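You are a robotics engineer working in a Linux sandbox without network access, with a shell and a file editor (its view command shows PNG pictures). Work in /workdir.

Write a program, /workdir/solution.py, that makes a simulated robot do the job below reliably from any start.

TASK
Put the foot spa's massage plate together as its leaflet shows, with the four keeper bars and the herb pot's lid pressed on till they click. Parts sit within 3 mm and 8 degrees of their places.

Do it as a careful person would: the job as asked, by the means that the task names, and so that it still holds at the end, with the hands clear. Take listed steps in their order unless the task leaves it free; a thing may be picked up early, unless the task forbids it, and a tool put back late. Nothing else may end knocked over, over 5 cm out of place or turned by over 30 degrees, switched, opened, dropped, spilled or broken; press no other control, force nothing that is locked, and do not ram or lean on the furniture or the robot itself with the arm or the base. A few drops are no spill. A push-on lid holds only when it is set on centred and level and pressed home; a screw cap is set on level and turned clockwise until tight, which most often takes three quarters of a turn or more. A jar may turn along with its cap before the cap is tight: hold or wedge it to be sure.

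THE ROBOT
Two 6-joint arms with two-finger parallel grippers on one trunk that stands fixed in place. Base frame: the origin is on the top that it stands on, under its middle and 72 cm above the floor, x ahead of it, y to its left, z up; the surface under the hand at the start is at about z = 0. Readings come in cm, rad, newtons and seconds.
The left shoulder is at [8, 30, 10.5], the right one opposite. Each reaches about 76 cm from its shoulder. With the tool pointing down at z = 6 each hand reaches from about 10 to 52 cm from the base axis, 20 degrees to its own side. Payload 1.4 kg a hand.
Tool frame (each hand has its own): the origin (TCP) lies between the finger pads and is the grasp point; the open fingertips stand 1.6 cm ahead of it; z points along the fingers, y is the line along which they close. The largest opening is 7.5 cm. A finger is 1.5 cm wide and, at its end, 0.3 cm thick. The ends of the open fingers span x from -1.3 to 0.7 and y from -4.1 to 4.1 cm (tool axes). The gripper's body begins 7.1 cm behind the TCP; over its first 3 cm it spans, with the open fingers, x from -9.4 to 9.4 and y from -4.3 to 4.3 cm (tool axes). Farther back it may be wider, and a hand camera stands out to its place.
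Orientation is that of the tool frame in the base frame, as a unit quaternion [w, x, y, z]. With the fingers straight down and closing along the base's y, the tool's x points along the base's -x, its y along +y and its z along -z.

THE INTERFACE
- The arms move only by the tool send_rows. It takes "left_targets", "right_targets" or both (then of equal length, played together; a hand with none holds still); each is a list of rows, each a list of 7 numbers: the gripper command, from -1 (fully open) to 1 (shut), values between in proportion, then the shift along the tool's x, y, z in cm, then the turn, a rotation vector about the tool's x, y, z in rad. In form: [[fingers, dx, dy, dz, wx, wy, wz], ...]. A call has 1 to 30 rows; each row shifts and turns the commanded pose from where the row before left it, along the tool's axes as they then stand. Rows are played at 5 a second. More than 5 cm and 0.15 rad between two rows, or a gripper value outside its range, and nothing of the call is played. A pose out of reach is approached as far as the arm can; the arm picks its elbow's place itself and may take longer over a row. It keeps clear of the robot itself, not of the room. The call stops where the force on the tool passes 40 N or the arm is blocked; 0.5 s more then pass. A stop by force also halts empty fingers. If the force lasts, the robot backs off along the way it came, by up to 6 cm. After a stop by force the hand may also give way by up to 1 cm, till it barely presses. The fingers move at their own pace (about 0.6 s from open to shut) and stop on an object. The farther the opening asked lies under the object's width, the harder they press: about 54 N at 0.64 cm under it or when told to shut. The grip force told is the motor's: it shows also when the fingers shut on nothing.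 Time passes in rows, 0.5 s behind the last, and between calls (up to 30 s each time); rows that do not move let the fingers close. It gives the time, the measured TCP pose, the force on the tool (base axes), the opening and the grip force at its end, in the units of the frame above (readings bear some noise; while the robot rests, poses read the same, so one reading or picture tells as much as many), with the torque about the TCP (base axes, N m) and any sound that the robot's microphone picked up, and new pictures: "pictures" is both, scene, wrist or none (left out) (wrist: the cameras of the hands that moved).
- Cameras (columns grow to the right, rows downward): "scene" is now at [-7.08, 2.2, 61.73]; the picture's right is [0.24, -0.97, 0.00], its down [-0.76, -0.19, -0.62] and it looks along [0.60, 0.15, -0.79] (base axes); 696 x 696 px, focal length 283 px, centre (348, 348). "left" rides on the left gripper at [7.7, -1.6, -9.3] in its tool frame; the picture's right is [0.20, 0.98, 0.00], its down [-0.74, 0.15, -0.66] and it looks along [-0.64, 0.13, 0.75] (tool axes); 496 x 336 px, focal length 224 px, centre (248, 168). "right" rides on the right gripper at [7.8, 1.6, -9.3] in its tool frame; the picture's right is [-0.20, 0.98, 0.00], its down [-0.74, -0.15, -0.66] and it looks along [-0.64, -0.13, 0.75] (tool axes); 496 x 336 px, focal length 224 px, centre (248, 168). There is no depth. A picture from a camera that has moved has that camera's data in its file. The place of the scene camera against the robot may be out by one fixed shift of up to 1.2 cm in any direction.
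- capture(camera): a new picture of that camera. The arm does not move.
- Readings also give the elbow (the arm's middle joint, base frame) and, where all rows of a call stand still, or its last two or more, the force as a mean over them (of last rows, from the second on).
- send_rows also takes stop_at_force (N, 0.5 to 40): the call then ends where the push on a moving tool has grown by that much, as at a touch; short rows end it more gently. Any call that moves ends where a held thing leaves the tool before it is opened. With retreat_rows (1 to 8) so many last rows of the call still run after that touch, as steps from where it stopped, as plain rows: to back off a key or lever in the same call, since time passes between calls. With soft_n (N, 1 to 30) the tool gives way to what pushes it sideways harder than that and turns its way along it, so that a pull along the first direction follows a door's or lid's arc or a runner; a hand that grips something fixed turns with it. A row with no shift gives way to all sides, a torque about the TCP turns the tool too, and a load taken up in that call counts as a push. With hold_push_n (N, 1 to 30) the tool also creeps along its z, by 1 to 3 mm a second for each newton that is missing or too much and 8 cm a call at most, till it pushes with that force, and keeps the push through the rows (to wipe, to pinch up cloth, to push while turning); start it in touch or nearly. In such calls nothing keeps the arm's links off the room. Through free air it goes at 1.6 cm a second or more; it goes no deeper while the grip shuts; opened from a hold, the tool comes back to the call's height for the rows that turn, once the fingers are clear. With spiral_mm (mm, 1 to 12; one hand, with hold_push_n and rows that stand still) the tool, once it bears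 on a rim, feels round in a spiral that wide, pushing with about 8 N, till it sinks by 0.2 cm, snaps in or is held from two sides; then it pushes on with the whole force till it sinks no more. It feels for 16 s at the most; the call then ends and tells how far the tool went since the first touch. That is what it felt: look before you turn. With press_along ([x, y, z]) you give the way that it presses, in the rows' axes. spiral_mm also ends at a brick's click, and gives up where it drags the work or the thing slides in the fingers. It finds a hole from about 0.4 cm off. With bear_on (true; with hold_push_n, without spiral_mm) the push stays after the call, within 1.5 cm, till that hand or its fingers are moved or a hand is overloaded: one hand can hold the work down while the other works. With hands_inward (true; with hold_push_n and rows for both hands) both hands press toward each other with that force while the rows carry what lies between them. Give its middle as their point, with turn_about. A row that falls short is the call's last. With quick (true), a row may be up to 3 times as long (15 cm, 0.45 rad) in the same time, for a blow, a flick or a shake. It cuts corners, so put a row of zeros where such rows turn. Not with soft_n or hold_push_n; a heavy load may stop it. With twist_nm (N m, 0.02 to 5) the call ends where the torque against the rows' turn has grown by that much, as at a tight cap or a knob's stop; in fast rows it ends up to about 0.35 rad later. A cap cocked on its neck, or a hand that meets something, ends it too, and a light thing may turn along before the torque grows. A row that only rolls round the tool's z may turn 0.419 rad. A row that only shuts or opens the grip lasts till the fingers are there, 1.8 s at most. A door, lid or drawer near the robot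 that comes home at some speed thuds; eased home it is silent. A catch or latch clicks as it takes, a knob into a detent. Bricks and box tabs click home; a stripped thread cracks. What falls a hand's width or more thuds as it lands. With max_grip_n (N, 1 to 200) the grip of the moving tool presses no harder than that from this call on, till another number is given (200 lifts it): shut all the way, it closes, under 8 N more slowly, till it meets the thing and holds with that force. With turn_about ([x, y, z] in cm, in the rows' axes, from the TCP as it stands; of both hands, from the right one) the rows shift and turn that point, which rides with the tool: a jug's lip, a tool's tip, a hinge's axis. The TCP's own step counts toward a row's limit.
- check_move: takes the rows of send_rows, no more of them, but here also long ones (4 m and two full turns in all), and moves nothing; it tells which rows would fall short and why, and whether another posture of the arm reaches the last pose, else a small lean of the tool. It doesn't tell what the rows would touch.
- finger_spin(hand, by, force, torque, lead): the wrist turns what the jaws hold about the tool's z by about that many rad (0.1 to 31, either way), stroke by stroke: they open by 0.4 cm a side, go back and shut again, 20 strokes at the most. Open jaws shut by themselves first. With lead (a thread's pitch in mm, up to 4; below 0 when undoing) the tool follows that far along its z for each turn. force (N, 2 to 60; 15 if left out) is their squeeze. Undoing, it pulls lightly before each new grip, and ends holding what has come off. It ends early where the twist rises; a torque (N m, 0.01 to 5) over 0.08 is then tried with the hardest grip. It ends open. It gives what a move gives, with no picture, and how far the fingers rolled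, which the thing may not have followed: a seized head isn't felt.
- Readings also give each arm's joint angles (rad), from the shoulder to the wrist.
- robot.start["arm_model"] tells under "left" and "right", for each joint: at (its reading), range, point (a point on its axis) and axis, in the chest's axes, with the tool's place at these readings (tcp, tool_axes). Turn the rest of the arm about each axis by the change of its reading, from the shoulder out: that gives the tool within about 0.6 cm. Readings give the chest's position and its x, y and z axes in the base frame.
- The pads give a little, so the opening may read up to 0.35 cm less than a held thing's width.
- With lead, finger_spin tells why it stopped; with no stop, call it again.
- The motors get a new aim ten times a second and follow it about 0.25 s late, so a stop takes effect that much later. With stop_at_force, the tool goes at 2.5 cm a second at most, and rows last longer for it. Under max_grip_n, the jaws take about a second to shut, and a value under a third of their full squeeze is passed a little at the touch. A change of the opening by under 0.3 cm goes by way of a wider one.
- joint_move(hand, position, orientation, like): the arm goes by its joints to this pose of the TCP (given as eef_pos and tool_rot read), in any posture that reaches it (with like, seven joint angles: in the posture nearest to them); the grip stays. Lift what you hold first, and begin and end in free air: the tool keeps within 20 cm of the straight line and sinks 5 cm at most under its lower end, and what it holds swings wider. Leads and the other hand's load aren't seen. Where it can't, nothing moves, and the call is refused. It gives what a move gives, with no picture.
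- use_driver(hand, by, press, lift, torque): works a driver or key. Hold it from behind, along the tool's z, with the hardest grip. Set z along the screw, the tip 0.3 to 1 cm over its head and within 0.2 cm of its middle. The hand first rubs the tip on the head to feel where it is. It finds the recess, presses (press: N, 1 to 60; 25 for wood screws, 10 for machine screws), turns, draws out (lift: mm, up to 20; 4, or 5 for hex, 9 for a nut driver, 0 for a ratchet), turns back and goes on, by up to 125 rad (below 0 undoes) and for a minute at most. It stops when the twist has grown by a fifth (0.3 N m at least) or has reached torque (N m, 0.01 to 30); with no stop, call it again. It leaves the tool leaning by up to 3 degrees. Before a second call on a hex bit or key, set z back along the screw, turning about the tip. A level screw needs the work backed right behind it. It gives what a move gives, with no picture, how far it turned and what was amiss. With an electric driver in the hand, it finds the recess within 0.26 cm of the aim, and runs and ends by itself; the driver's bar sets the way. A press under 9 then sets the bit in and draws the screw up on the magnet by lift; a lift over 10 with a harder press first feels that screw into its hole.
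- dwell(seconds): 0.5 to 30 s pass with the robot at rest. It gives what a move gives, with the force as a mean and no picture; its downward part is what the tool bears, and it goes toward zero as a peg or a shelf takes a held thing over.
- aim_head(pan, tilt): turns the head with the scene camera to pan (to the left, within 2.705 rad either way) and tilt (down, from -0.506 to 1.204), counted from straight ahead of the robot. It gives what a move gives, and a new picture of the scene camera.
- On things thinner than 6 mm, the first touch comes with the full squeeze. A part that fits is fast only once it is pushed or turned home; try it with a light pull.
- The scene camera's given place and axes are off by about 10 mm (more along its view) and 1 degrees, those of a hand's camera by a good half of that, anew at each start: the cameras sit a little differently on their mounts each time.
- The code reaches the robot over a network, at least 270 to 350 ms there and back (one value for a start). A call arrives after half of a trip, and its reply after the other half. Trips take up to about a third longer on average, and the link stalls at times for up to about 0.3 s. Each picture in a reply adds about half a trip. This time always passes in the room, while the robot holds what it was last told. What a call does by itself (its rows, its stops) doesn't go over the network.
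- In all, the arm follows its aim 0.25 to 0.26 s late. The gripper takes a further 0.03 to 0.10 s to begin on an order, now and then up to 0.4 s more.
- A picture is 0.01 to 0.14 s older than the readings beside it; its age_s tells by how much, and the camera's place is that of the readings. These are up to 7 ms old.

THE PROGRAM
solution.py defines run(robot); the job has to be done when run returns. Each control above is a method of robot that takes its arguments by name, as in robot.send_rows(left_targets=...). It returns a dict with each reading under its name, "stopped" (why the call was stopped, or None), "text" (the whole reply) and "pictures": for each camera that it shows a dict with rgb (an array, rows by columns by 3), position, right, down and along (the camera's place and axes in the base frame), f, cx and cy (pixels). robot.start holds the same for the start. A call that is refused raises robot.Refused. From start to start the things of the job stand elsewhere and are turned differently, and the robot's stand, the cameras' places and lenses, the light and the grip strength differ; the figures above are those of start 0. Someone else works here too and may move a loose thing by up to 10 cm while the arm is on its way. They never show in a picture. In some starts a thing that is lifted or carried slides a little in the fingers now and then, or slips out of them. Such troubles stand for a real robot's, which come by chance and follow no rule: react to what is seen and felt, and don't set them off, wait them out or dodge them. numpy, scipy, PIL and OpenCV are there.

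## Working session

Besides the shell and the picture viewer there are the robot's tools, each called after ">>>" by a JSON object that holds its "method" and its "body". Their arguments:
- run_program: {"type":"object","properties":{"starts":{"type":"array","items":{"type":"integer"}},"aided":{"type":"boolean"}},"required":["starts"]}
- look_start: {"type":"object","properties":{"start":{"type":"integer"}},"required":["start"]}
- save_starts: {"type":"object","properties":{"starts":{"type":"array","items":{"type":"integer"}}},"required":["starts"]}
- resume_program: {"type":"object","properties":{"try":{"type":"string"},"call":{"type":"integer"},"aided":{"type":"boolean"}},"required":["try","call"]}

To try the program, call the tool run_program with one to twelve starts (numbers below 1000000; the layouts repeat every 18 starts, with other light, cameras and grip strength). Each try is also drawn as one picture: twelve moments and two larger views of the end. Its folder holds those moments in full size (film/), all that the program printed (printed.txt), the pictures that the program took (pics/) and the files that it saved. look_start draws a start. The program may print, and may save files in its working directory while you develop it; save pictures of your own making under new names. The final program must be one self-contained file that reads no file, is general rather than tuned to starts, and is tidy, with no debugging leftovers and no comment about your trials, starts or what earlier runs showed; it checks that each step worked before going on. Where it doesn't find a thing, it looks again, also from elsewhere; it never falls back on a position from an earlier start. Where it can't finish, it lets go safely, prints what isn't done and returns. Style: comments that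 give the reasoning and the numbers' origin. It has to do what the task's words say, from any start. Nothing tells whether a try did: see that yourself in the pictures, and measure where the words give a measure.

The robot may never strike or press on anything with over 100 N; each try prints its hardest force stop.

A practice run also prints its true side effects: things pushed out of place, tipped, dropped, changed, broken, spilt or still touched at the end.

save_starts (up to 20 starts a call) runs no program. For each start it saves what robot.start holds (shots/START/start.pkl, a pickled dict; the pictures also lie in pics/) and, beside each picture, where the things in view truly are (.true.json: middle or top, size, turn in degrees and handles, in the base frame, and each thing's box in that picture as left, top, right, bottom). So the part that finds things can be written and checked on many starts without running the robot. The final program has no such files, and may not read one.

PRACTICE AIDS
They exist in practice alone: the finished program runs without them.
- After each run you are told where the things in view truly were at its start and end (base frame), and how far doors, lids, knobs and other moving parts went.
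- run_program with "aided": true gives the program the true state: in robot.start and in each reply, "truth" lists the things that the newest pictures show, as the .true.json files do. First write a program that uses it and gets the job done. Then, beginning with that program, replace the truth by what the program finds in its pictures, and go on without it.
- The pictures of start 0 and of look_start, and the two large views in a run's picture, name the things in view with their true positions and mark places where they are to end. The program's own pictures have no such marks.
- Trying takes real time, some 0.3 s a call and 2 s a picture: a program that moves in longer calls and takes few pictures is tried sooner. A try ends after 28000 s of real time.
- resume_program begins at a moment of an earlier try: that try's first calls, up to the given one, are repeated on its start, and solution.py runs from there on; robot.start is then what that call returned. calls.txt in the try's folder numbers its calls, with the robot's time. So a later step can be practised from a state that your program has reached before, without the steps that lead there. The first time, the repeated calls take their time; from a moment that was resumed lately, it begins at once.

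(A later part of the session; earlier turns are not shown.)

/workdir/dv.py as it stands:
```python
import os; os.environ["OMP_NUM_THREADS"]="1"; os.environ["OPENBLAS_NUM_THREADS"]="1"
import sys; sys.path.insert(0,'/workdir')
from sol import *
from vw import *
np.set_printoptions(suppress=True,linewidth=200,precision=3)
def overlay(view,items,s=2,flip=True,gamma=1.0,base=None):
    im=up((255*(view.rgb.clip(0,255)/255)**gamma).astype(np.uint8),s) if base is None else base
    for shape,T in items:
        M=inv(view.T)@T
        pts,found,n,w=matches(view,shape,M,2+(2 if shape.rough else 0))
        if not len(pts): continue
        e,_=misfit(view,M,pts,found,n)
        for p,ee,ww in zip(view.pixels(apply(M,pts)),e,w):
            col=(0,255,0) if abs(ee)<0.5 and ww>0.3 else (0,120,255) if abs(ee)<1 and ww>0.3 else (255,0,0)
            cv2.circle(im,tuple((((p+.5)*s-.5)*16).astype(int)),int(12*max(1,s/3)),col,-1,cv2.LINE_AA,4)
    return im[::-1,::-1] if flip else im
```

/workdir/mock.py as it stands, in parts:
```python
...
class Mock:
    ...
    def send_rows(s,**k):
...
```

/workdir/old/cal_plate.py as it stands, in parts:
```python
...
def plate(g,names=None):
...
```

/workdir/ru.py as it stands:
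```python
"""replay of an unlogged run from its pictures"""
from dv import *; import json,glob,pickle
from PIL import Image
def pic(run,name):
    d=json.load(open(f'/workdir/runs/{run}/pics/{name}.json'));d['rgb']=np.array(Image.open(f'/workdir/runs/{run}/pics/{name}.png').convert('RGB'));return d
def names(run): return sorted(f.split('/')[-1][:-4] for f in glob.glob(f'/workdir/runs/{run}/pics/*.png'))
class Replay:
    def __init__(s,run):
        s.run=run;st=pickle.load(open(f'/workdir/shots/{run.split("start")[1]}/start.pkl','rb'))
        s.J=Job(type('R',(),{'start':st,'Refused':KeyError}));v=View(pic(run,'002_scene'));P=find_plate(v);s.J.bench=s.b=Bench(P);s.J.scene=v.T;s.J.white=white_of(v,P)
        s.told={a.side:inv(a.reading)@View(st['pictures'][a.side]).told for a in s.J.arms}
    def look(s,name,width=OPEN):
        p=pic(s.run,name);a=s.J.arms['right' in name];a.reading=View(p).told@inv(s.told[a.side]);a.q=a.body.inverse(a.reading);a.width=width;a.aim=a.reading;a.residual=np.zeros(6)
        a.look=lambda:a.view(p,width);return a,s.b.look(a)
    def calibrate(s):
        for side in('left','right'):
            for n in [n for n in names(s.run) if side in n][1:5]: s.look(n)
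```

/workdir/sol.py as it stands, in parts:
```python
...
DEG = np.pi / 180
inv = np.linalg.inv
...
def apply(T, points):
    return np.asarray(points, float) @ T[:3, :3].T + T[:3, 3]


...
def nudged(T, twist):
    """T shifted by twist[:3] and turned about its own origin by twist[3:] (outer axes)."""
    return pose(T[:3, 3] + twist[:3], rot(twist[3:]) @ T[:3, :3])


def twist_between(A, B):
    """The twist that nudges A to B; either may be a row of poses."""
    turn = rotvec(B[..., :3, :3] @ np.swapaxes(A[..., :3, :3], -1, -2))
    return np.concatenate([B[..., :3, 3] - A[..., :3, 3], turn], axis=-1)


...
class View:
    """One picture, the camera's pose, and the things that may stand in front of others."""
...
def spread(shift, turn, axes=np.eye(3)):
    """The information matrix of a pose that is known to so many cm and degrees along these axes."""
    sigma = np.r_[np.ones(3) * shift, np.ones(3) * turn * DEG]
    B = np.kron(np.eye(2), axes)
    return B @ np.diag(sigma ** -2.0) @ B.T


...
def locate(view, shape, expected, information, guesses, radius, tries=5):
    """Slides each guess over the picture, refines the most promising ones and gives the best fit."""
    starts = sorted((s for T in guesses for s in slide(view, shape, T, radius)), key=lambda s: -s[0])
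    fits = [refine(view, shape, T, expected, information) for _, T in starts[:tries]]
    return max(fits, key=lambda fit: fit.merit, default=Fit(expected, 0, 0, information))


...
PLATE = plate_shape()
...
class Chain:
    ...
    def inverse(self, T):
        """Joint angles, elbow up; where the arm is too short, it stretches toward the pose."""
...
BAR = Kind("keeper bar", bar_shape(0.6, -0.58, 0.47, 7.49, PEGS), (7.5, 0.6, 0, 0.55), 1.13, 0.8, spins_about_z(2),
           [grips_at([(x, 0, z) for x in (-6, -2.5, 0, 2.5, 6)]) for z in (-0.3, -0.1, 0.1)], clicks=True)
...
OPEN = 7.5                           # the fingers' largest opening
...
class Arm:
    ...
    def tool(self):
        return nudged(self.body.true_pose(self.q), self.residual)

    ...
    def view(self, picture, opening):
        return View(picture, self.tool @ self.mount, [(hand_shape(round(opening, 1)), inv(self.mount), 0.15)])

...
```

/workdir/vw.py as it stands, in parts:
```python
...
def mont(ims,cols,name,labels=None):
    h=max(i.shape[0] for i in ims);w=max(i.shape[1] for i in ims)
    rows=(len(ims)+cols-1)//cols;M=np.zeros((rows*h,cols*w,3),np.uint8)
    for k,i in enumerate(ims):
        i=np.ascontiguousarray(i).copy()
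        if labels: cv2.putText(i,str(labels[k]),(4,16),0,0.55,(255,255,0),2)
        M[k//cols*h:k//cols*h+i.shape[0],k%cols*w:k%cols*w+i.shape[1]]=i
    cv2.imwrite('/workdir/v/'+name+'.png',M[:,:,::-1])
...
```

View /workdir/runs/030_start224/film.png

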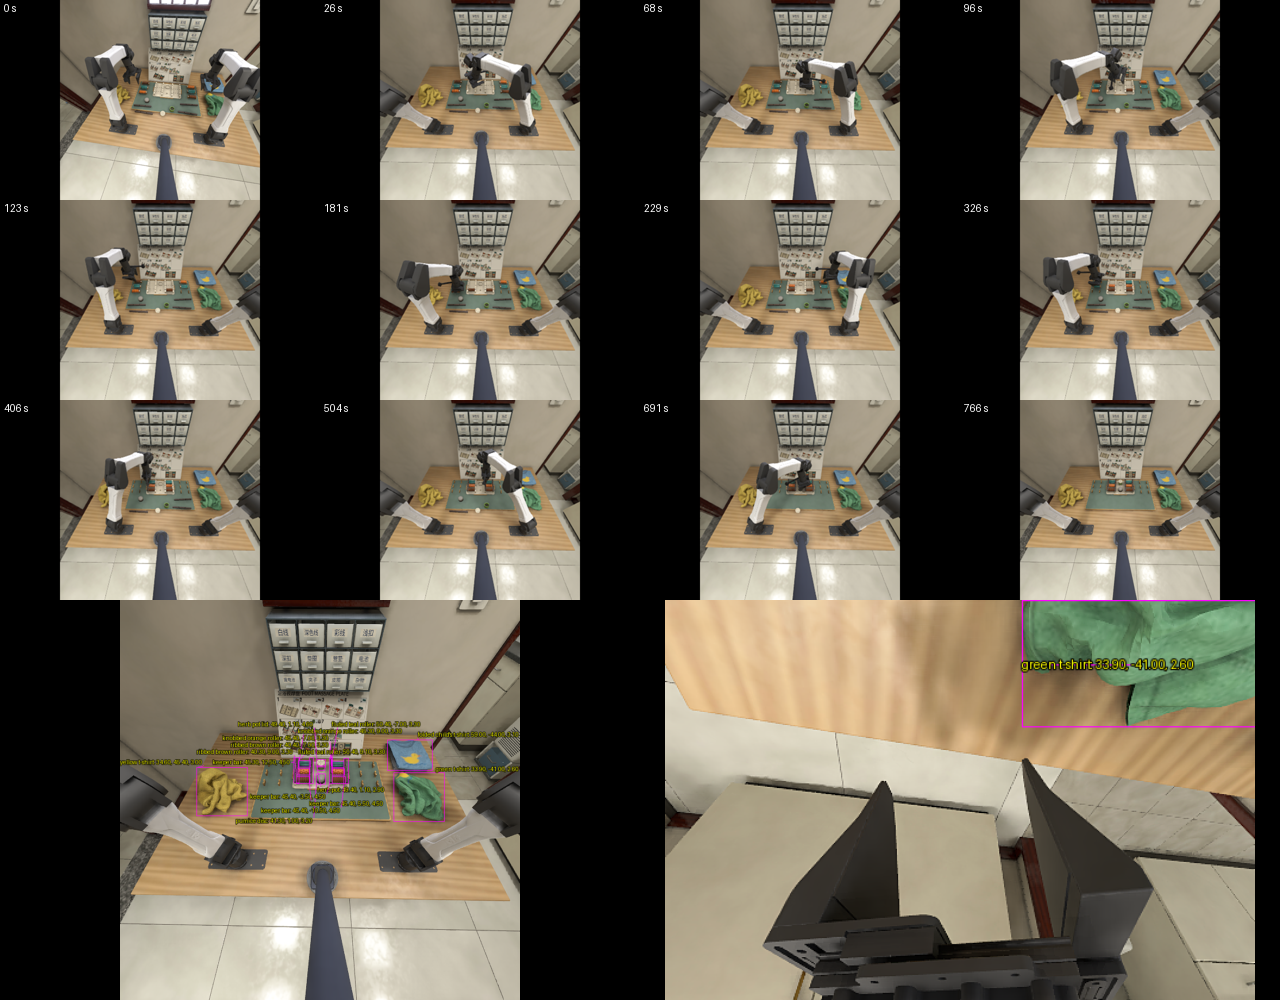

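>>> {"method": "run_program", "body": {"starts": [229,230,231,232,233,234]}}

```text
start 229: the program ran to its end; ended at 1278 s after 551 calls; force stops 0; side effects: none; picture: runs/031_start229/film.png
truly, at the start (base frame, cm): ribbed brown roller middle [51.4, 3.5, 2.6], turned -90.0 degrees; ribbed brown roller middle [39.4, -41.5, 2.6], turned -90.0 degrees; knobbed orange roller middle [51.4, -41.5, 2.6], turned -90.0 degrees; knobbed orange roller middle [39.4, 3.5, 2.6], turned -90.0 degrees; fluted teal roller middle [45.4, 3.5, 2.6], turned -90.0 degrees; fluted teal roller middle [45.4, -41.5, 2.6], turned -90.0 degrees; pumice disc middle [20.6, -12.7, 2.4], turned -81.0 degrees; herb pot middle [16.9, -21.1, 1.4], turned 115.0 degrees; keeper bar middle [21.2, -34.2, 1.4], turned -111.0 degrees; keeper bar middle [18.4, 2.3, 1.1], turned 37.0 degrees; keeper bar middle [35.0, -42.5, 1.5], turned 177.0 degrees; keeper bar middle [22.9, -27.1, 1.5], turned 82.0 degrees; herb pot lid middle [27.4, 10.7, 1.4], turned 96.0 degrees; yellow t-shirt middle [34.6, 25.4, 3.0]; massage plate middle [45.3, -19.0, 2.8], turned -90.0 degrees; massage work board middle [38.5, -19.0, 1.4], turned -90.0 degrees
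truly, at the end (base frame, cm): ribbed brown roller middle [40.4, -10.9, 3.3], turned -90.0 degrees; ribbed brown roller middle [40.4, -26.9, 3.3], turned 90.0 degrees; knobbed orange roller middle [45.3, -27.0, 3.3], turned -90.0 degrees; knobbed orange roller middle [45.5, -10.9, 3.3], turned -90.0 degrees; fluted teal roller middle [50.4, -11.0, 3.3], turned -89.0 degrees; fluted teal roller middle [50.3, -27.0, 3.3], turned -90.0 degrees; pumice disc middle [41.3, -19.0, 3.2], turned -150.0 degrees; herb pot middle [49.4, -19.0, 2.9], turned -92.0 degrees; keeper bar middle [45.4, -14.5, 4.5], turned -90.0 degrees; keeper bar middle [45.4, -30.5, 4.5], turned -90.0 degrees; keeper bar middle [45.4, -23.5, 4.5], turned -90.0 degrees; keeper bar middle [45.4, -7.5, 4.5], turned 90.0 degrees; herb pot lid middle [49.4, -19.0, 4.6], turned 75.0 degrees; green t-shirt middle [33.9, -61.0, 2.6]; yellow t-shirt middle [34.6, 25.4, 3.0]; massage work board middle [38.5, -19.0, 1.4], turned -90.0 degrees
truly, parts that move: flat batteries drawer slides from 0 (shut) to 90 (open) mm: 0 at the start, 0 to 0 on the way, 0 at the end
trouble: the keeper bar slipped out of the fingers
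the keeper bar did not go in; lifting it for another try
the keeper bar did not go in; lifting it for another try
the keeper bar did not go in; lifting it for another try
trouble: the keeper bar is not where it was seen
trouble: the herb pot is not where it was seen
trouble: the herb pot lid slipped out of the fingers
done: all parts are in place; the bars and the lid clicked

start 230: the program ran to its end; ended at 1234 s after 515 calls; force stops 0; side effects: none; picture: runs/031_start230/film.png
truly, at the start (base frame, cm): ribbed brown roller middle [51.4, 23.5, 2.6], turned -90.0 degrees; ribbed brown roller middle [39.4, -21.5, 2.6], turned -90.0 degrees; knobbed orange roller middle [51.4, -21.5, 2.6], turned -90.0 degrees; knobbed orange roller middle [39.4, 23.5, 2.6], turned -90.0 degrees; fluted teal roller middle [45.4, 23.5, 2.6], turned -90.0 degrees; fluted teal roller middle [45.4, -21.5, 2.6], turned -90.0 degrees; pumice disc middle [16.0, -13.5, 1.7], turned -106.0 degrees; herb pot middle [25.0, -6.7, 2.3], turned -79.0 degrees; keeper bar middle [31.5, -18.5, 1.5], turned 3.0 degrees; keeper bar middle [27.6, 22.3, 1.5], turned 171.0 degrees; keeper bar middle [25.5, -18.5, 1.5], turned -3.0 degrees; keeper bar middle [18.4, 21.1, 0.6], turned -168.0 degrees; herb pot lid middle [8.2, -8.8, 0.8], turned 108.0 degrees; green t-shirt middle [33.9, -41.0, 2.6]; yellow t-shirt middle [34.6, 45.4, 3.0]; folded child's t-shirt middle [59.0, -44.0, 3.1], turned -89.0 degrees
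truly, at the end (base frame, cm): ribbed brown roller middle [40.4, 9.5, 3.8], turned -90.0 degrees; ribbed brown roller middle [40.3, -6.5, 3.4], turned -90.0 degrees; knobbed orange roller middle [45.3, -6.5, 3.4], turned 90.0 degrees; knobbed orange roller middle [45.3, 9.5, 3.8], turned -90.0 degrees; fluted teal roller middle [50.3, 9.5, 3.8], turned -90.0 degrees; fluted teal roller middle [50.3, -6.5, 3.4], turned -90.0 degrees; pumice disc middle [41.3, 1.5, 3.5], turned -114.0 degrees; herb pot middle [49.4, 1.5, 3.2], turned -53.0 degrees; keeper bar middle [45.3, 6.0, 4.9], turned 90.0 degrees; keeper bar middle [45.3, 13.0, 5.0], turned -90.0 degrees; keeper bar middle [45.3, -3.0, 4.7], turned -90.0 degrees; keeper bar middle [45.3, -10.0, 4.5], turned 90.0 degrees; herb pot lid middle [49.4, 1.5, 4.9], turned -61.0 degrees; yellow t-shirt middle [34.6, 45.4, 3.0]; green t-shirt middle [33.9, -41.0, 2.6]
the keeper bar did not go in; lifting it for another try
the keeper bar did not go in; lifting it for another try
the keeper bar did not go in; lifting it for another try
trouble: the fingers missed the keeper bar
trouble: the fingers missed the keeper bar
the keeper bar did not go in; lifting it for another try
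the keeper bar did not go in; lifting it for another try
the keeper bar did not go in; lifting it for another try
done: all parts are in place; the bars and the lid clicked

start 231: the program ran to its end; ended at 864 s after 374 calls; force stops 0; side effects: none; picture: runs/031_start231/film.png
truly, at the start (base frame, cm): ribbed brown roller middle [51.4, 13.5, 2.6], turned -90.0 degrees; ribbed brown roller middle [39.4, -31.5, 2.6], turned -90.0 degrees; knobbed orange roller middle [51.4, -31.5, 2.6], turned -90.0 degrees; knobbed orange roller middle [39.4, 13.5, 2.6], turned -90.0 degrees; fluted teal roller middle [45.4, 13.5, 2.6], turned -90.0 degrees; fluted teal roller middle [45.4, -31.5, 2.6], turned -90.0 degrees; pumice disc middle [30.1, 5.4, 2.6], turned 12.0 degrees; herb pot middle [28.1, -19.7, 2.3], turned -157.0 degrees; keeper bar middle [29.9, -30.9, 1.5], turned 134.0 degrees; keeper bar middle [18.8, -13.1, 1.2], turned 92.0 degrees; keeper bar middle [14.2, -28.6, 0.6], turned 6.0 degrees; keeper bar middle [13.1, -3.0, 0.6], turned 163.0 degrees; herb pot lid middle [24.7, 11.6, 1.7], turned 103.0 degrees; yellow t-shirt middle [34.6, 35.4, 3.0]; massage plate middle [45.3, -9.0, 2.8], turned -90.0 degrees; massage work board middle [38.5, -9.0, 1.4], turned -90.0 degrees
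truly, at the end (base frame, cm): ribbed brown roller middle [40.3, -0.9, 3.3], turned -91.0 degrees; ribbed brown roller middle [40.3, -17.1, 3.3], turned -89.0 degrees; knobbed orange roller middle [45.3, -17.0, 3.3], turned 90.0 degrees; knobbed orange roller middle [45.4, -1.0, 3.3], turned -90.0 degrees; fluted teal roller middle [50.4, -1.0, 3.3], turned -90.0 degrees; fluted teal roller middle [50.3, -17.0, 3.3], turned 90.0 degrees; pumice disc middle [41.4, -9.0, 3.2], turned 49.0 degrees; herb pot middle [49.4, -8.9, 2.9], turned -6.0 degrees; keeper bar middle [45.3, -4.5, 4.5], turned 89.0 degrees; keeper bar middle [45.3, -20.5, 4.5], turned 90.0 degrees; keeper bar middle [45.3, 2.5, 4.5], turned -91.0 degrees; keeper bar middle [45.3, -13.5, 4.5], turned 90.0 degrees; herb pot lid middle [49.4, -8.9, 4.6], turned 58.0 degrees; green t-shirt middle [33.9, -51.0, 2.6]; yellow t-shirt middle [34.6, 35.4, 3.0]; folded child's t-shirt middle [59.0, -54.0, 3.1], turned -89.0 degrees
trouble: the keeper bar slipped out of the fingers
trouble: the keeper bar slipped out of the fingers
done: all parts are in place; the bars and the lid clicked

start 232: the program ran to its end; ended at 904 s after 376 calls; force stops 0; side effects: none; picture: runs/031_start232/film.png
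truly, at the start (base frame, cm): ribbed brown roller middle [51.4, 3.5, 2.6], turned -90.0 degrees; ribbed brown roller middle [39.4, -41.5, 2.6], turned -90.0 degrees; knobbed orange roller middle [51.4, -41.5, 2.6], turned -90.0 degrees; knobbed orange roller middle [39.4, 3.5, 2.6], turned -90.0 degrees; fluted teal roller middle [45.4, 3.5, 2.6], turned -90.0 degrees; fluted teal roller middle [45.4, -41.5, 2.6], turned -90.0 degrees; pumice disc middle [22.7, -14.0, 2.6], turned -1.0 degrees; herb pot middle [16.8, -20.6, 1.4], turned 147.0 degrees; keeper bar middle [13.7, -43.4, 0.6], turned 143.0 degrees; keeper bar middle [31.5, 0.5, 1.5], turned -2.0 degrees; keeper bar middle [27.9, -42.6, 1.5], turned 169.0 degrees; keeper bar middle [21.4, 0.4, 1.4], turned -30.0 degrees; herb pot lid middle [30.1, -24.1, 1.7], turned -117.0 degrees; yellow t-shirt middle [34.6, 25.4, 3.0]; massage plate middle [45.3, -19.0, 2.8], turned -90.0 degrees; massage work board middle [38.5, -19.0, 1.4], turned -90.0 degrees
truly, at the end (base frame, cm): ribbed brown roller middle [40.4, -11.0, 3.3], turned -89.0 degrees; ribbed brown roller middle [40.3, -26.9, 3.3], turned 89.0 degrees; knobbed orange roller middle [45.4, -26.9, 3.3], turned 90.0 degrees; knobbed orange roller middle [45.4, -11.0, 3.3], turned -90.0 degrees; fluted teal roller middle [50.3, -11.0, 3.3], turned -90.0 degrees; fluted teal roller middle [50.4, -26.9, 3.3], turned -90.0 degrees; pumice disc middle [41.3, -18.9, 3.2], turned 173.0 degrees; herb pot middle [49.4, -19.0, 2.9], turned 105.0 degrees; keeper bar middle [45.3, -7.5, 4.5], turned -90.0 degrees; keeper bar middle [45.3, -14.5, 4.5], turned -90.0 degrees; keeper bar middle [45.3, -30.5, 4.5], turned -90.0 degrees; keeper bar middle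 [45.3, -23.5, 4.5], turned -90.0 degrees; herb pot lid middle [49.4, -19.0, 4.6], turned -105.0 degrees; green t-shirt middle [33.9, -61.0, 2.6]; yellow t-shirt middle [34.6, 25.4, 3.0]; massage work board middle [38.5, -19.0, 1.4], turned -90.0 degrees
trouble: the brown roller slipped out of the fingers
trouble: the keeper bar is not where it was seen
done: all parts are in place; the bars and the lid clicked

start 233: the program ran to its end; ended at 818 s after 345 calls; force stops 0; side effects: none; picture: runs/031_start233/film.png
truly, at the start (base frame, cm): ribbed brown roller middle [51.4, 23.5, 2.6], turned -90.0 degrees; ribbed brown roller middle [39.4, -21.5, 2.6], turned -90.0 degrees; knobbed orange roller middle [51.4, -21.5, 2.6], turned -90.0 degrees; knobbed orange roller middle [39.4, 23.5, 2.6], turned -90.0 degrees; fluted teal roller middle [45.4, 23.5, 2.6], turned -90.0 degrees; fluted teal roller middle [45.4, -21.5, 2.6], turned -90.0 degrees; pumice disc middle [23.1, 1.5, 2.6], turned 27.0 degrees; herb pot middle [32.7, 1.1, 2.3], turned -56.0 degrees; keeper bar middle [18.4, -18.8, 1.1], turned 145.0 degrees; keeper bar middle [31.5, 20.5, 1.5], turned -2.0 degrees; keeper bar middle [16.6, -5.5, 1.1], turned -102.0 degrees; keeper bar middle [10.7, 7.7, 0.6], turned -169.0 degrees; herb pot lid middle [32.4, -17.4, 1.7], turned -121.0 degrees; green t-shirt middle [33.9, -41.0, 2.6]; yellow t-shirt middle [34.6, 45.4, 3.0]; folded child's t-shirt middle [59.0, -44.0, 3.1], turned -89.0 degrees
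truly, at the end (base frame, cm): ribbed brown roller middle [40.3, 9.0, 3.3], turned -91.0 degrees; ribbed brown roller middle [40.4, -7.0, 3.3], turned -90.0 degrees; knobbed orange roller middle [45.3, -7.0, 3.3], turned 90.0 degrees; knobbed orange roller middle [45.3, 9.0, 3.3], turned -90.0 degrees; fluted teal roller middle [50.4, 9.0, 3.3], turned -90.0 degrees; fluted teal roller middle [50.4, -7.1, 3.3], turned -90.0 degrees; pumice disc middle [41.4, 1.0, 3.2], turned 54.0 degrees; herb pot middle [49.4, 1.0, 2.9], turned -70.0 degrees; keeper bar middle [45.3, -3.5, 4.5], turned 90.0 degrees; keeper bar middle [45.3, 5.5, 4.5], turned 90.0 degrees; keeper bar middle [45.3, -10.5, 4.5], turned 90.0 degrees; keeper bar middle [45.4, 12.5, 4.5], turned -90.0 degrees; herb pot lid middle [49.4, 1.0, 4.6], turned -95.0 degrees; yellow t-shirt middle [34.6, 45.4, 3.0]; green t-shirt middle [33.9, -41.0, 2.6]
trouble: the keeper bar is not where it was seen
done: all parts are in place; the bars and the lid clicked

start 234: the program ran to its end; ended at 931 s after 386 calls; force stops 0; side effects: none; picture: runs/031_start234/film.png
truly, at the start (base frame, cm): ribbed brown roller middle [51.4, 33.5, 2.6], turned -90.0 degrees; ribbed brown roller middle [39.4, -11.5, 2.6], turned -90.0 degrees; knobbed orange roller middle [51.4, -11.5, 2.6], turned -90.0 degrees; knobbed orange roller middle [39.4, 33.5, 2.6], turned -90.0 degrees; fluted teal roller middle [45.4, 33.5, 2.6], turned -90.0 degrees; fluted teal roller middle [45.4, -11.5, 2.6], turned -90.0 degrees; pumice disc middle [66.7, 36.8, 1.7], turned 164.0 degrees; herb pot middle [30.5, -12.8, 2.3], turned -177.0 degrees; keeper bar middle [10.2, 6.8, 0.6], turned -171.0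 degrees; keeper bar middle [23.9, 40.4, 1.3], turned 78.0 degrees; keeper bar middle [17.1, -13.1, 1.1], turned -60.0 degrees; keeper bar middle [16.0, 27.6, 0.6], turned -29.0 degrees; herb pot lid middle [25.3, 32.3, 1.7], turned 133.0 degrees; green t-shirt middle [33.9, -31.0, 2.6]; folded child's t-shirt middle [59.0, -34.0, 3.1], turned -89.0 degrees; massage work board middle [38.5, 11.0, 1.4], turned -90.0 degrees
truly, at the end (base frame, cm): ribbed brown roller middle [40.3, 18.9, 3.3], turned 89.0 degrees; ribbed brown roller middle [40.4, 3.0, 3.3], turned -90.0 degrees; knobbed orange roller middle [45.3, 3.0, 3.3], turned -90.0 degrees; knobbed orange roller middle [45.4, 18.9, 3.3], turned 90.0 degrees; fluted teal roller middle [50.3, 18.9, 3.3], turned -90.0 degrees; fluted teal roller middle [50.4, 3.0, 3.3], turned -90.0 degrees; pumice disc middle [41.3, 11.0, 3.2], turned 43.0 degrees; herb pot middle [49.4, 10.9, 2.9], turned -151.0 degrees; keeper bar middle [45.3, 15.5, 4.5], turned -90.0 degrees; keeper bar middle [45.3, 22.5, 4.5], turned 90.0 degrees; keeper bar middle [45.3, 6.5, 4.5], turned 90.0 degrees; keeper bar middle [45.3, -0.5, 4.5], turned 90.0 degrees; herb pot lid middle [49.4, 10.9, 4.6], turned 105.0 degrees; yellow t-shirt middle [34.6, 55.4, 3.0]; green t-shirt middle [33.9, -31.0, 2.6]
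truly, parts that move: flat batteries drawer slides from 0 (shut) to 90 (open) mm: 0 at the start, 0 to 0 on the way, 0 at the end
done: all parts are in place; the bars and the lid clicked
```

```bash
cd /workdir; cat mo.py; ls runs/031_start230; ls runs/031_start230/pics/*.png | sed 's/.*\///; s/.png//' | tr '\n' ' '; head -5 runs/031_start230/calls.txt; grep -n -i -E "heard|snap|pop" runs/031_start230/calls.txt | head
```

```text
"""montage of a run's pictures: mo.py run out from to [scale]"""
import sys,glob
from PIL import Image, ImageDraw
run,out,a,b=sys.argv[1],sys.argv[2],int(sys.argv[3]),int(sys.argv[4]);s=float(sys.argv[5]) if len(sys.argv)>5 else .75
fs=sorted((f for f in glob.glob(f'/workdir/runs/{run}/pics/*.png') if a<=int(f.split('/')[-1].split('_')[0])<=b))
w,h=int(496*s),int(336*s);c=1500//w
im=Image.new('RGB',(w*c,h*((len(fs)+c-1)//c)))
for k,f in enumerate(fs):
    p=Image.open(f).convert('RGB')
    if 'scene' in f: p=p.crop((130,210,580,515))
    p=p.resize((w,h),Image.LANCZOS);ImageDraw.Draw(p).text((5,5),f.split('/')[-1][:-4],fill=(255,255,0));im.paste(p,(k%c*w,k//c*h))
im.save(f'/workdir/v/{out}.png');print(len(fs))
calls.txt
film
film.png
pics
printed.txt
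solution.py
000_left 000_right 000_scene 002_scene 003_scene 009_right 012_right 015_right 019_right 030_right 034_right 042_right 048_left 051_left 054_left 057_left 069_left 072_left 082_left 085_left 096_left 100_left 111_left 117_right 130_right 133_right 141_right 147_left 156_left 161_left 167_left 173_right 182_right 185_right 196_right 202_left 211_left 214_left 226_left 229_left 238_left 247_left 255_left 257_left 270_left 276_left 284_left 290_left 297_left 305_left 310_right 316_left 318_left 324_right 327_right 336_scene 340_right 343_right 351_right 355_right 363_right 366_right 369_right 377_right 379_right 384_right 395_right 404_scene 408_left 416_left 420_left 429_left 432_left 439_left 442_left 448_left 455_left 457_left 460_left 470_left 473_left 485_left 493_left 498_left 507_left 510_left 518_left 522_left 529_left 532_left 541_left 545_left 560_left 1 4.9 s send_rows
2 6.4 s aim_head
3 7.6 s capture
4 13.2 s check_move
5 20.1 s send_rows
```

>>> {"method": "save_starts", "body": {"starts": [229,230]}}

```text
shots/229: start.pkl, pics/000_scene.true.json, pics/000_right.true.json, pics/000_left.true.json
shots/230: start.pkl, pics/000_scene.true.json, pics/000_right.true.json, pics/000_left.true.json
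```

```bash
cd /workdir && python3 mo.py 031_start230 w 238 404 0.75
```

```text
28
```

View /workdir/v/w.png

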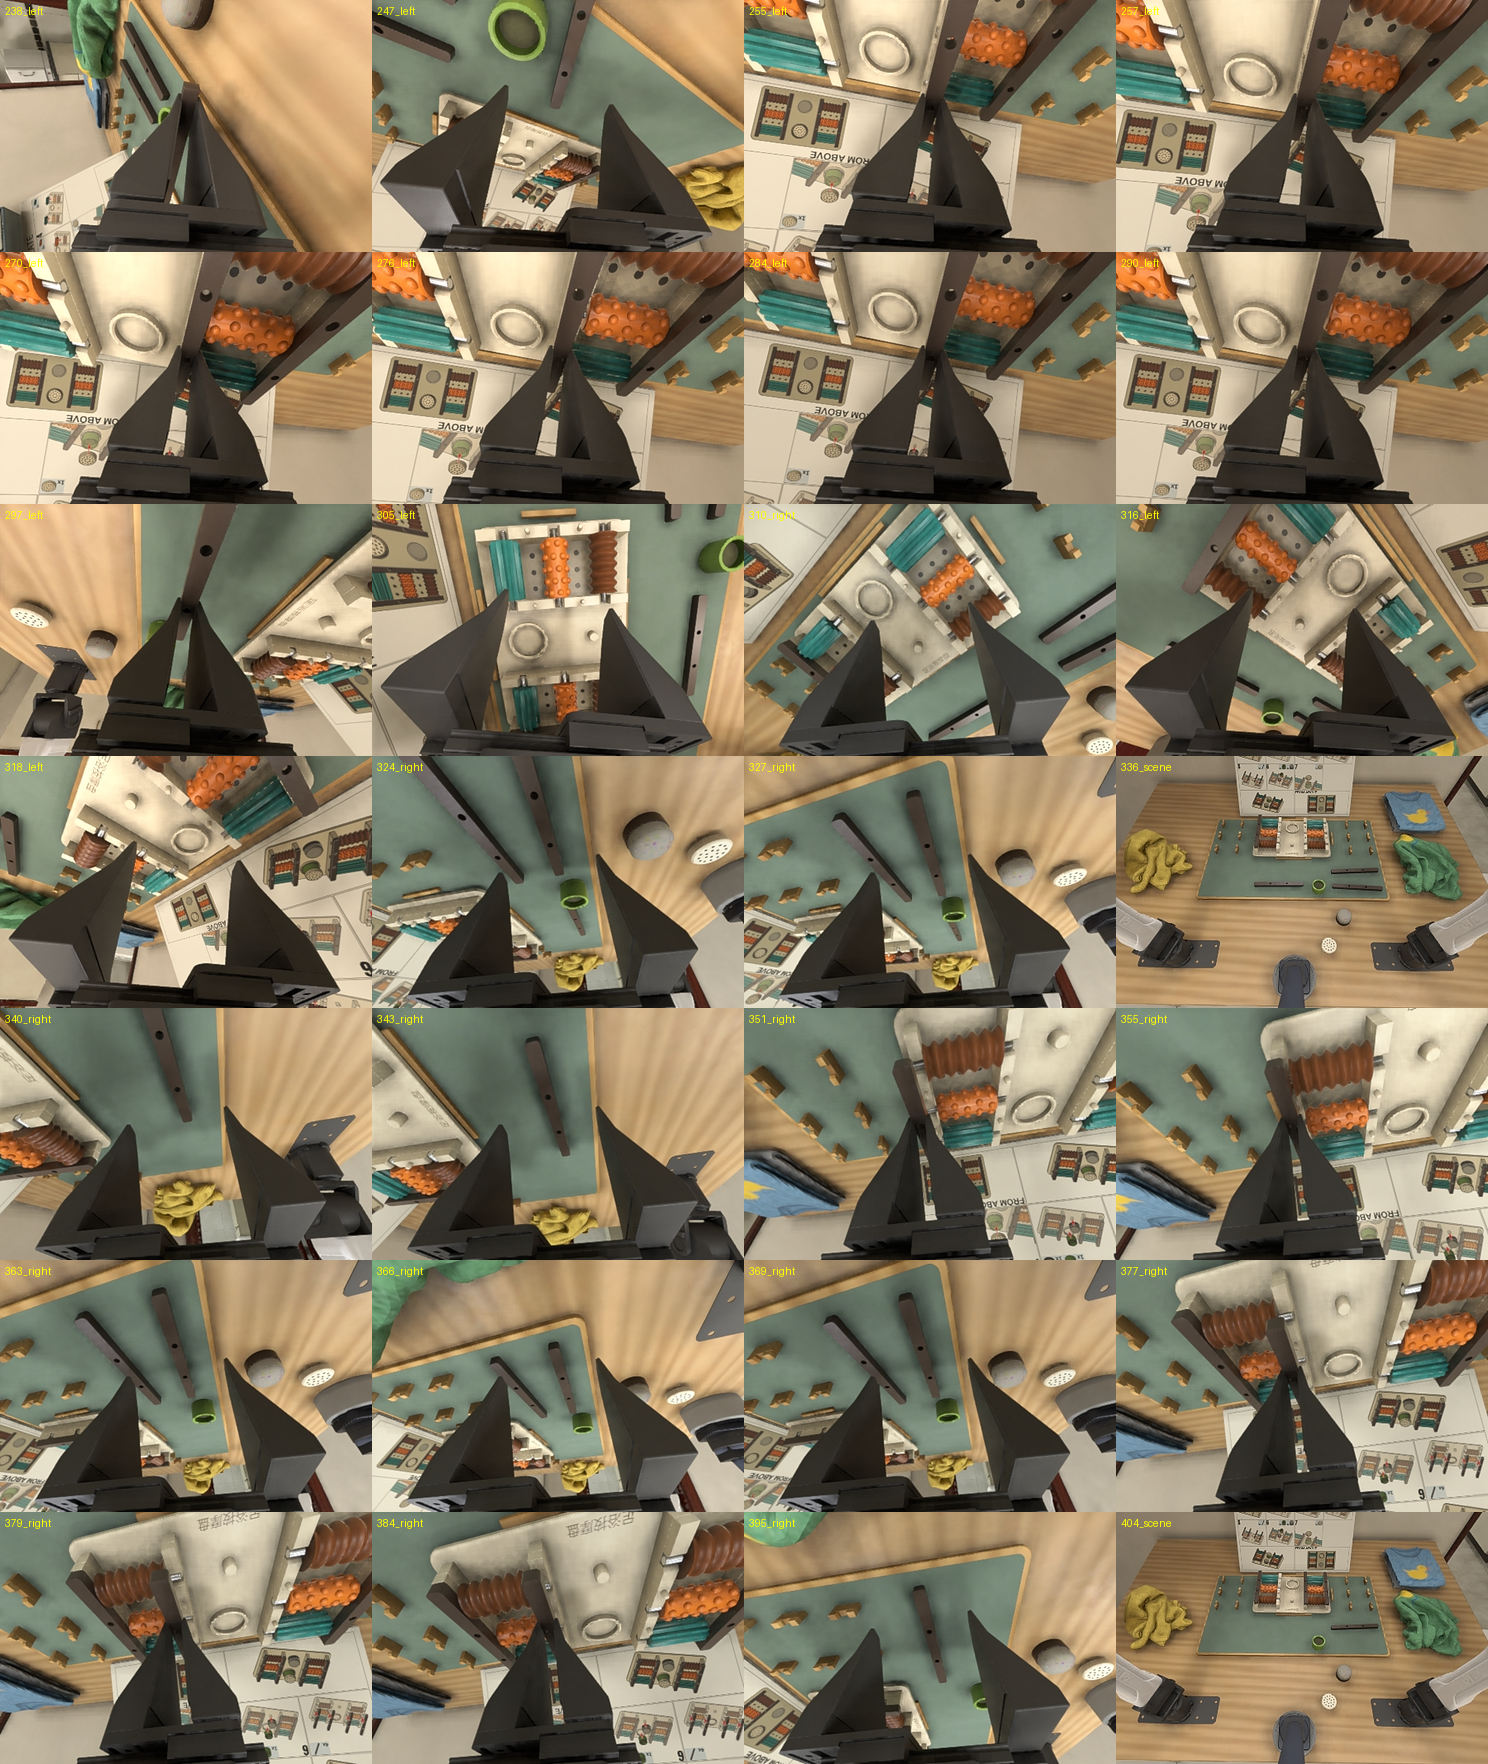

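```bash
cd /workdir && cat > w4.py <<'E'
from ru import *
R=Replay('031_start230');b=R.b;J=R.J;R.calibrate();print(b.plate[:3,3])
for s in b.seats:
    if s.kind.lies: s.filled=True
a=J.arms[0]
for n in ('069_left','072_left','082_left','085_left','096_left','100_left','156_left','161_left'): R.look(n,3)
max((s for s in b.seats if s.kind is BAR),key=lambda s:s.T[1,3]).filled=True
import copy
for n in ('255_left','257_left','270_left','276_left','284_left','290_left','305_left','316_left','318_left'):
    w=1.1 if n<'3' else OPEN
    p=pic(R.run,n);a.reading=View(p).told@inv(R.told['left']);a.q=a.body.inverse(a.reading);a.residual=np.zeros(6)
    v=a.view(p,w)
    f=locate(v,PLATE,b.plate,spread(1,5),[nudged(b.plate,np.r_[0,0,z,r*DEG,0,0]) for z in(0,.7,1.4,2) for r in(0,4,8)],30,8)
    print(n,a.tool[:3,3].round(2),round(f.share,2),f.count,(twist_between(b.plate,f.T)*np.repeat([10,1/DEG],3)).round(1))
ims=[up(pic(R.run,n)['rgb'][y:y+170,x:x+200],3.5) for n,x,y in(('247_left',160,0),('257_left',170,0),('270_left',130,30),('211_left',170,0))]
mont([(255*(i/255.)**.6).astype(np.uint8) for i in ims],2,'w')
E
python3 w4.py; sed -n 225,285p runs/031_start230/calls.txt | awk '{printf "%s:%s%s ",$1,$2,($4=="send_rows"?"":$4)}'
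```

```text
[46.157  0.783  0.9  ]
255_left [48.52  5.13  9.26] 0.53 437 [-1.3 -2.5 -1.8 -0.5 -0.2 -0. ]
257_left [47.9   5.12  6.97] 0.5 437 [-0.9 -2.7 -0.3 -0.5 -0.3 -0.2]
270_left [48.08  5.43  8.81] 0.46 450 [ 0.7  3.7 22.   4.7 -0.6  0.9]
276_left [47.88  5.1   7.34] 0.51 463 [-3.9  5.2  5.   1.2  1.6 -0.1]
284_left [48.13  5.08  9.29] 0.5 467 [-2.3  2.7  0.4  0.2  0.3  0.7]
290_left [47.94  5.37  7.48] 0.43 463 [0.1 4.2 1.4 1.8 0.2 1.7]
305_left [46.4  -3.03 11.1 ] 0.77 607 [-3.1  4.8  4.3  1.3  1.7 -0.2]
316_left [45.65  4.77 11.43] 0.74 663 [-2.1  6.4  4.7  1.1  1.8 -0. ]
318_left [46.17  5.61 11.52] 0.72 629 [-2.9  5.4  3.4  0.6  1.9 -0. ]
225:539.3 226:542.4 227:544.3 228:545.4 229:548.3 230:550.5 231:552.6 232:554.7 233:555.8 234:558.6 235:560.6 236:562.9 237:565.4 238:567.0 239:569.7 240:571.3 241:572.4 242:575.3 243:577.6 244:579.7 245:582.1 246:583.1 247:585.8 248:587.9 249:590.2 250:591.6 251:594.4 252:600.0 253:601.2 254:603.9 255:606.0 256:607.2 257:609.2 258:611.7 259:618.0 260:619.0 261:630.3 262:631.9 263:638.8 264:640.7 265:641.9 266:653.2 267:655.4 268:662.4 269:664.3 270:665.4 271:673.5 272:674.6 273:685.7 274:686.7 275:687.2check_move 276:693.2 277:694.3 278:695.7check_move 279:697.6 280:698.7 281:700.4check_move 282:703.7 283:706.0 284:708.2 285:710.6 
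```

View /workdir/v/w.png

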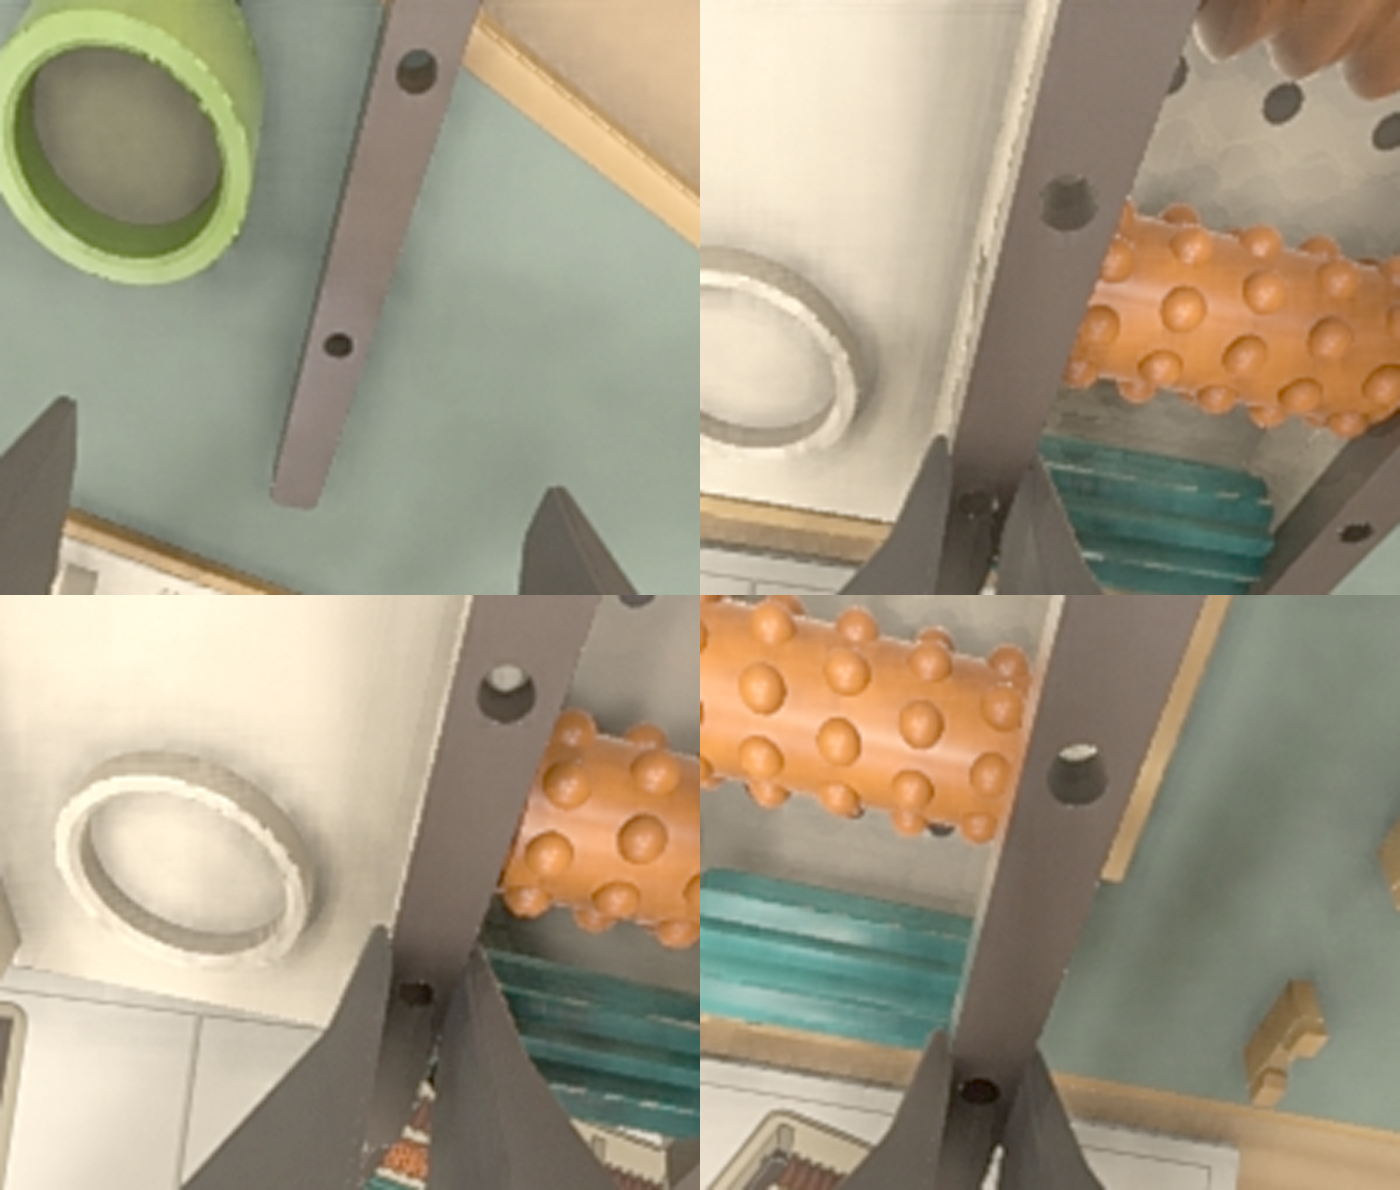

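```bash
cd /workdir && cat runs/031_start230/pics/257_left.json; echo; wc -l runs/031_start230/calls.txt; awk '{d=$2-p; p=$2; if($1>190&&$1<275) printf "%s:%.1f%s ",$1,d,($4=="send_rows"?"":"("$4")")}' runs/031_start230/calls.txt; echo; grep -c check_move runs/031_start230/calls.txt; grep -h -B3 -A1 "FAILED" runs/02[1-3]*/notes.txt | grep -v -E "settled|fix" | cut -c1-130 | head -60
```

```text
{"position": [37.23, 3.34, 14.31], "right": [-0.1924, 0.9806, -0.0365], "down": [0.5424, 0.1372, 0.8288], "along": [0.8178, 0.1397, -0.5584], "f": 223.8, "cx": 248.0, "cy": 168.0, "age_s": 0.046}
515 runs/031_start230/calls.txt
191:1.3(check_move) 192:3.0 193:2.1 194:1.9 195:2.1 196:2.5 197:6.3 198:1.1 199:2.6 200:2.3 201:1.9 202:1.8 203:3.1 204:1.3(check_move) 205:3.9 206:1.1 207:1.1(check_move) 208:2.6 209:2.1 210:1.9 211:2.1 212:2.6 213:3.3 214:1.1 215:2.6 216:1.1 217:2.6 218:2.1 219:2.1 220:2.3 221:2.6 222:1.5 223:1.6 224:1.5 225:1.5 226:3.1 227:1.9 228:1.1 229:2.9 230:2.2 231:2.1 232:2.1 233:1.1 234:2.8 235:2.0 236:2.3 237:2.5 238:1.6 239:2.7 240:1.6 241:1.1 242:2.9 243:2.3 244:2.1 245:2.4 246:1.0 247:2.7 248:2.1 249:2.3 250:1.4 251:2.8 252:5.6 253:1.2 254:2.7 255:2.1 256:1.2 257:2.0 258:2.5 259:6.3 260:1.0 261:11.3 262:1.6 263:6.9 264:1.9 265:1.2 266:11.3 267:2.2 268:7.0 269:1.9 270:1.1 271:8.1 272:1.1 273:11.1 274:1.0 
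43
   277 sight keeper bar 0.86/125 (0.0 0.0 0.0 | 0.0 0.0 0.0)[46.1 5.5 4.5]
  280 lower [46.1 6.1 6.5] tilt 21 pitch 3 side 20 roll -106 (-0.3 0.5 9.5 | 0.0 0.1 -0.1)
   lowered in 5 (-1.3 -1.9 -2.6 | -2.4 0.3 0.1) [-0.2, 11.1, 20.9] FAILED
286 t766 PRESS
--
   224 hand 0.90/72 (-0.1 0.1 0.0 | -0.2 -0.3 -0.0)
  228 lower [45.4 -10.2 4.5] tilt 14 pitch 10 side 7 roll 26 (-0.3 0.2 13.3 | -0.2 0.1 -0.1)
   lowered in 5 (0.7 -0.3 -0.8 | 0.1 -1.3 0.0) [-1.8, -1.3, 24.0] FAILED
233 t627 >> the keeper bar did not go in; lifting it for another try
```

```bash
cd /workdir && cat > solution.py <<'E'
import numpy as np
from scipy.spatial.transform import Rotation
def run(robot):
    s='left'
    def show(tag,r):
        print(tag,r.get(s+'_eef_pos'),r.get(s+'_force'),r.get(s+'_moment'),r.get(s+'_gripper_width'),r.get('heard'),[(x['name'][:6],x['centre'],x['tilt'],x['yaw'],x['foot_top_z']) for x in r.get('truth') or [] if r['pictures'] and (x['name']=='keeper bar' and x['centre'][2]>4 or 'plate' in x['name'])])
    def mv(r,g,d,n,**k):
        w,x,y,z=r[s+'_tool_rot'];v=Rotation.from_quat([x,y,z,w]).inv().apply(d)/n
        return robot.send_rows(**{s+'_targets':[[g,*v,0,0,0]]*n+[[g,0,0,0,0,0,0]]},**k)
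    r=robot.start;show('start',r)
    r=mv(r,1,[0,0,0],1,pictures='wrist');show('still',r)
    r=mv(r,1,[0,0,1.0],4,pictures='wrist');show('eased',r)
    r=mv(r,1-2*1.8/7.5,[0,0,0],3,pictures='wrist');show('open',r)
    r=mv(r,1-2*1.8/7.5,[0,0,.6],3,pictures='wrist');show('up',r)
    r=mv(r,1,[0,0,0],4,pictures='wrist');show('shut',r)
    for k in range(3): r=mv(r,1,[0,0,-.5],2,pictures='wrist');show('down',r)
E
```

```text
(no output)
```

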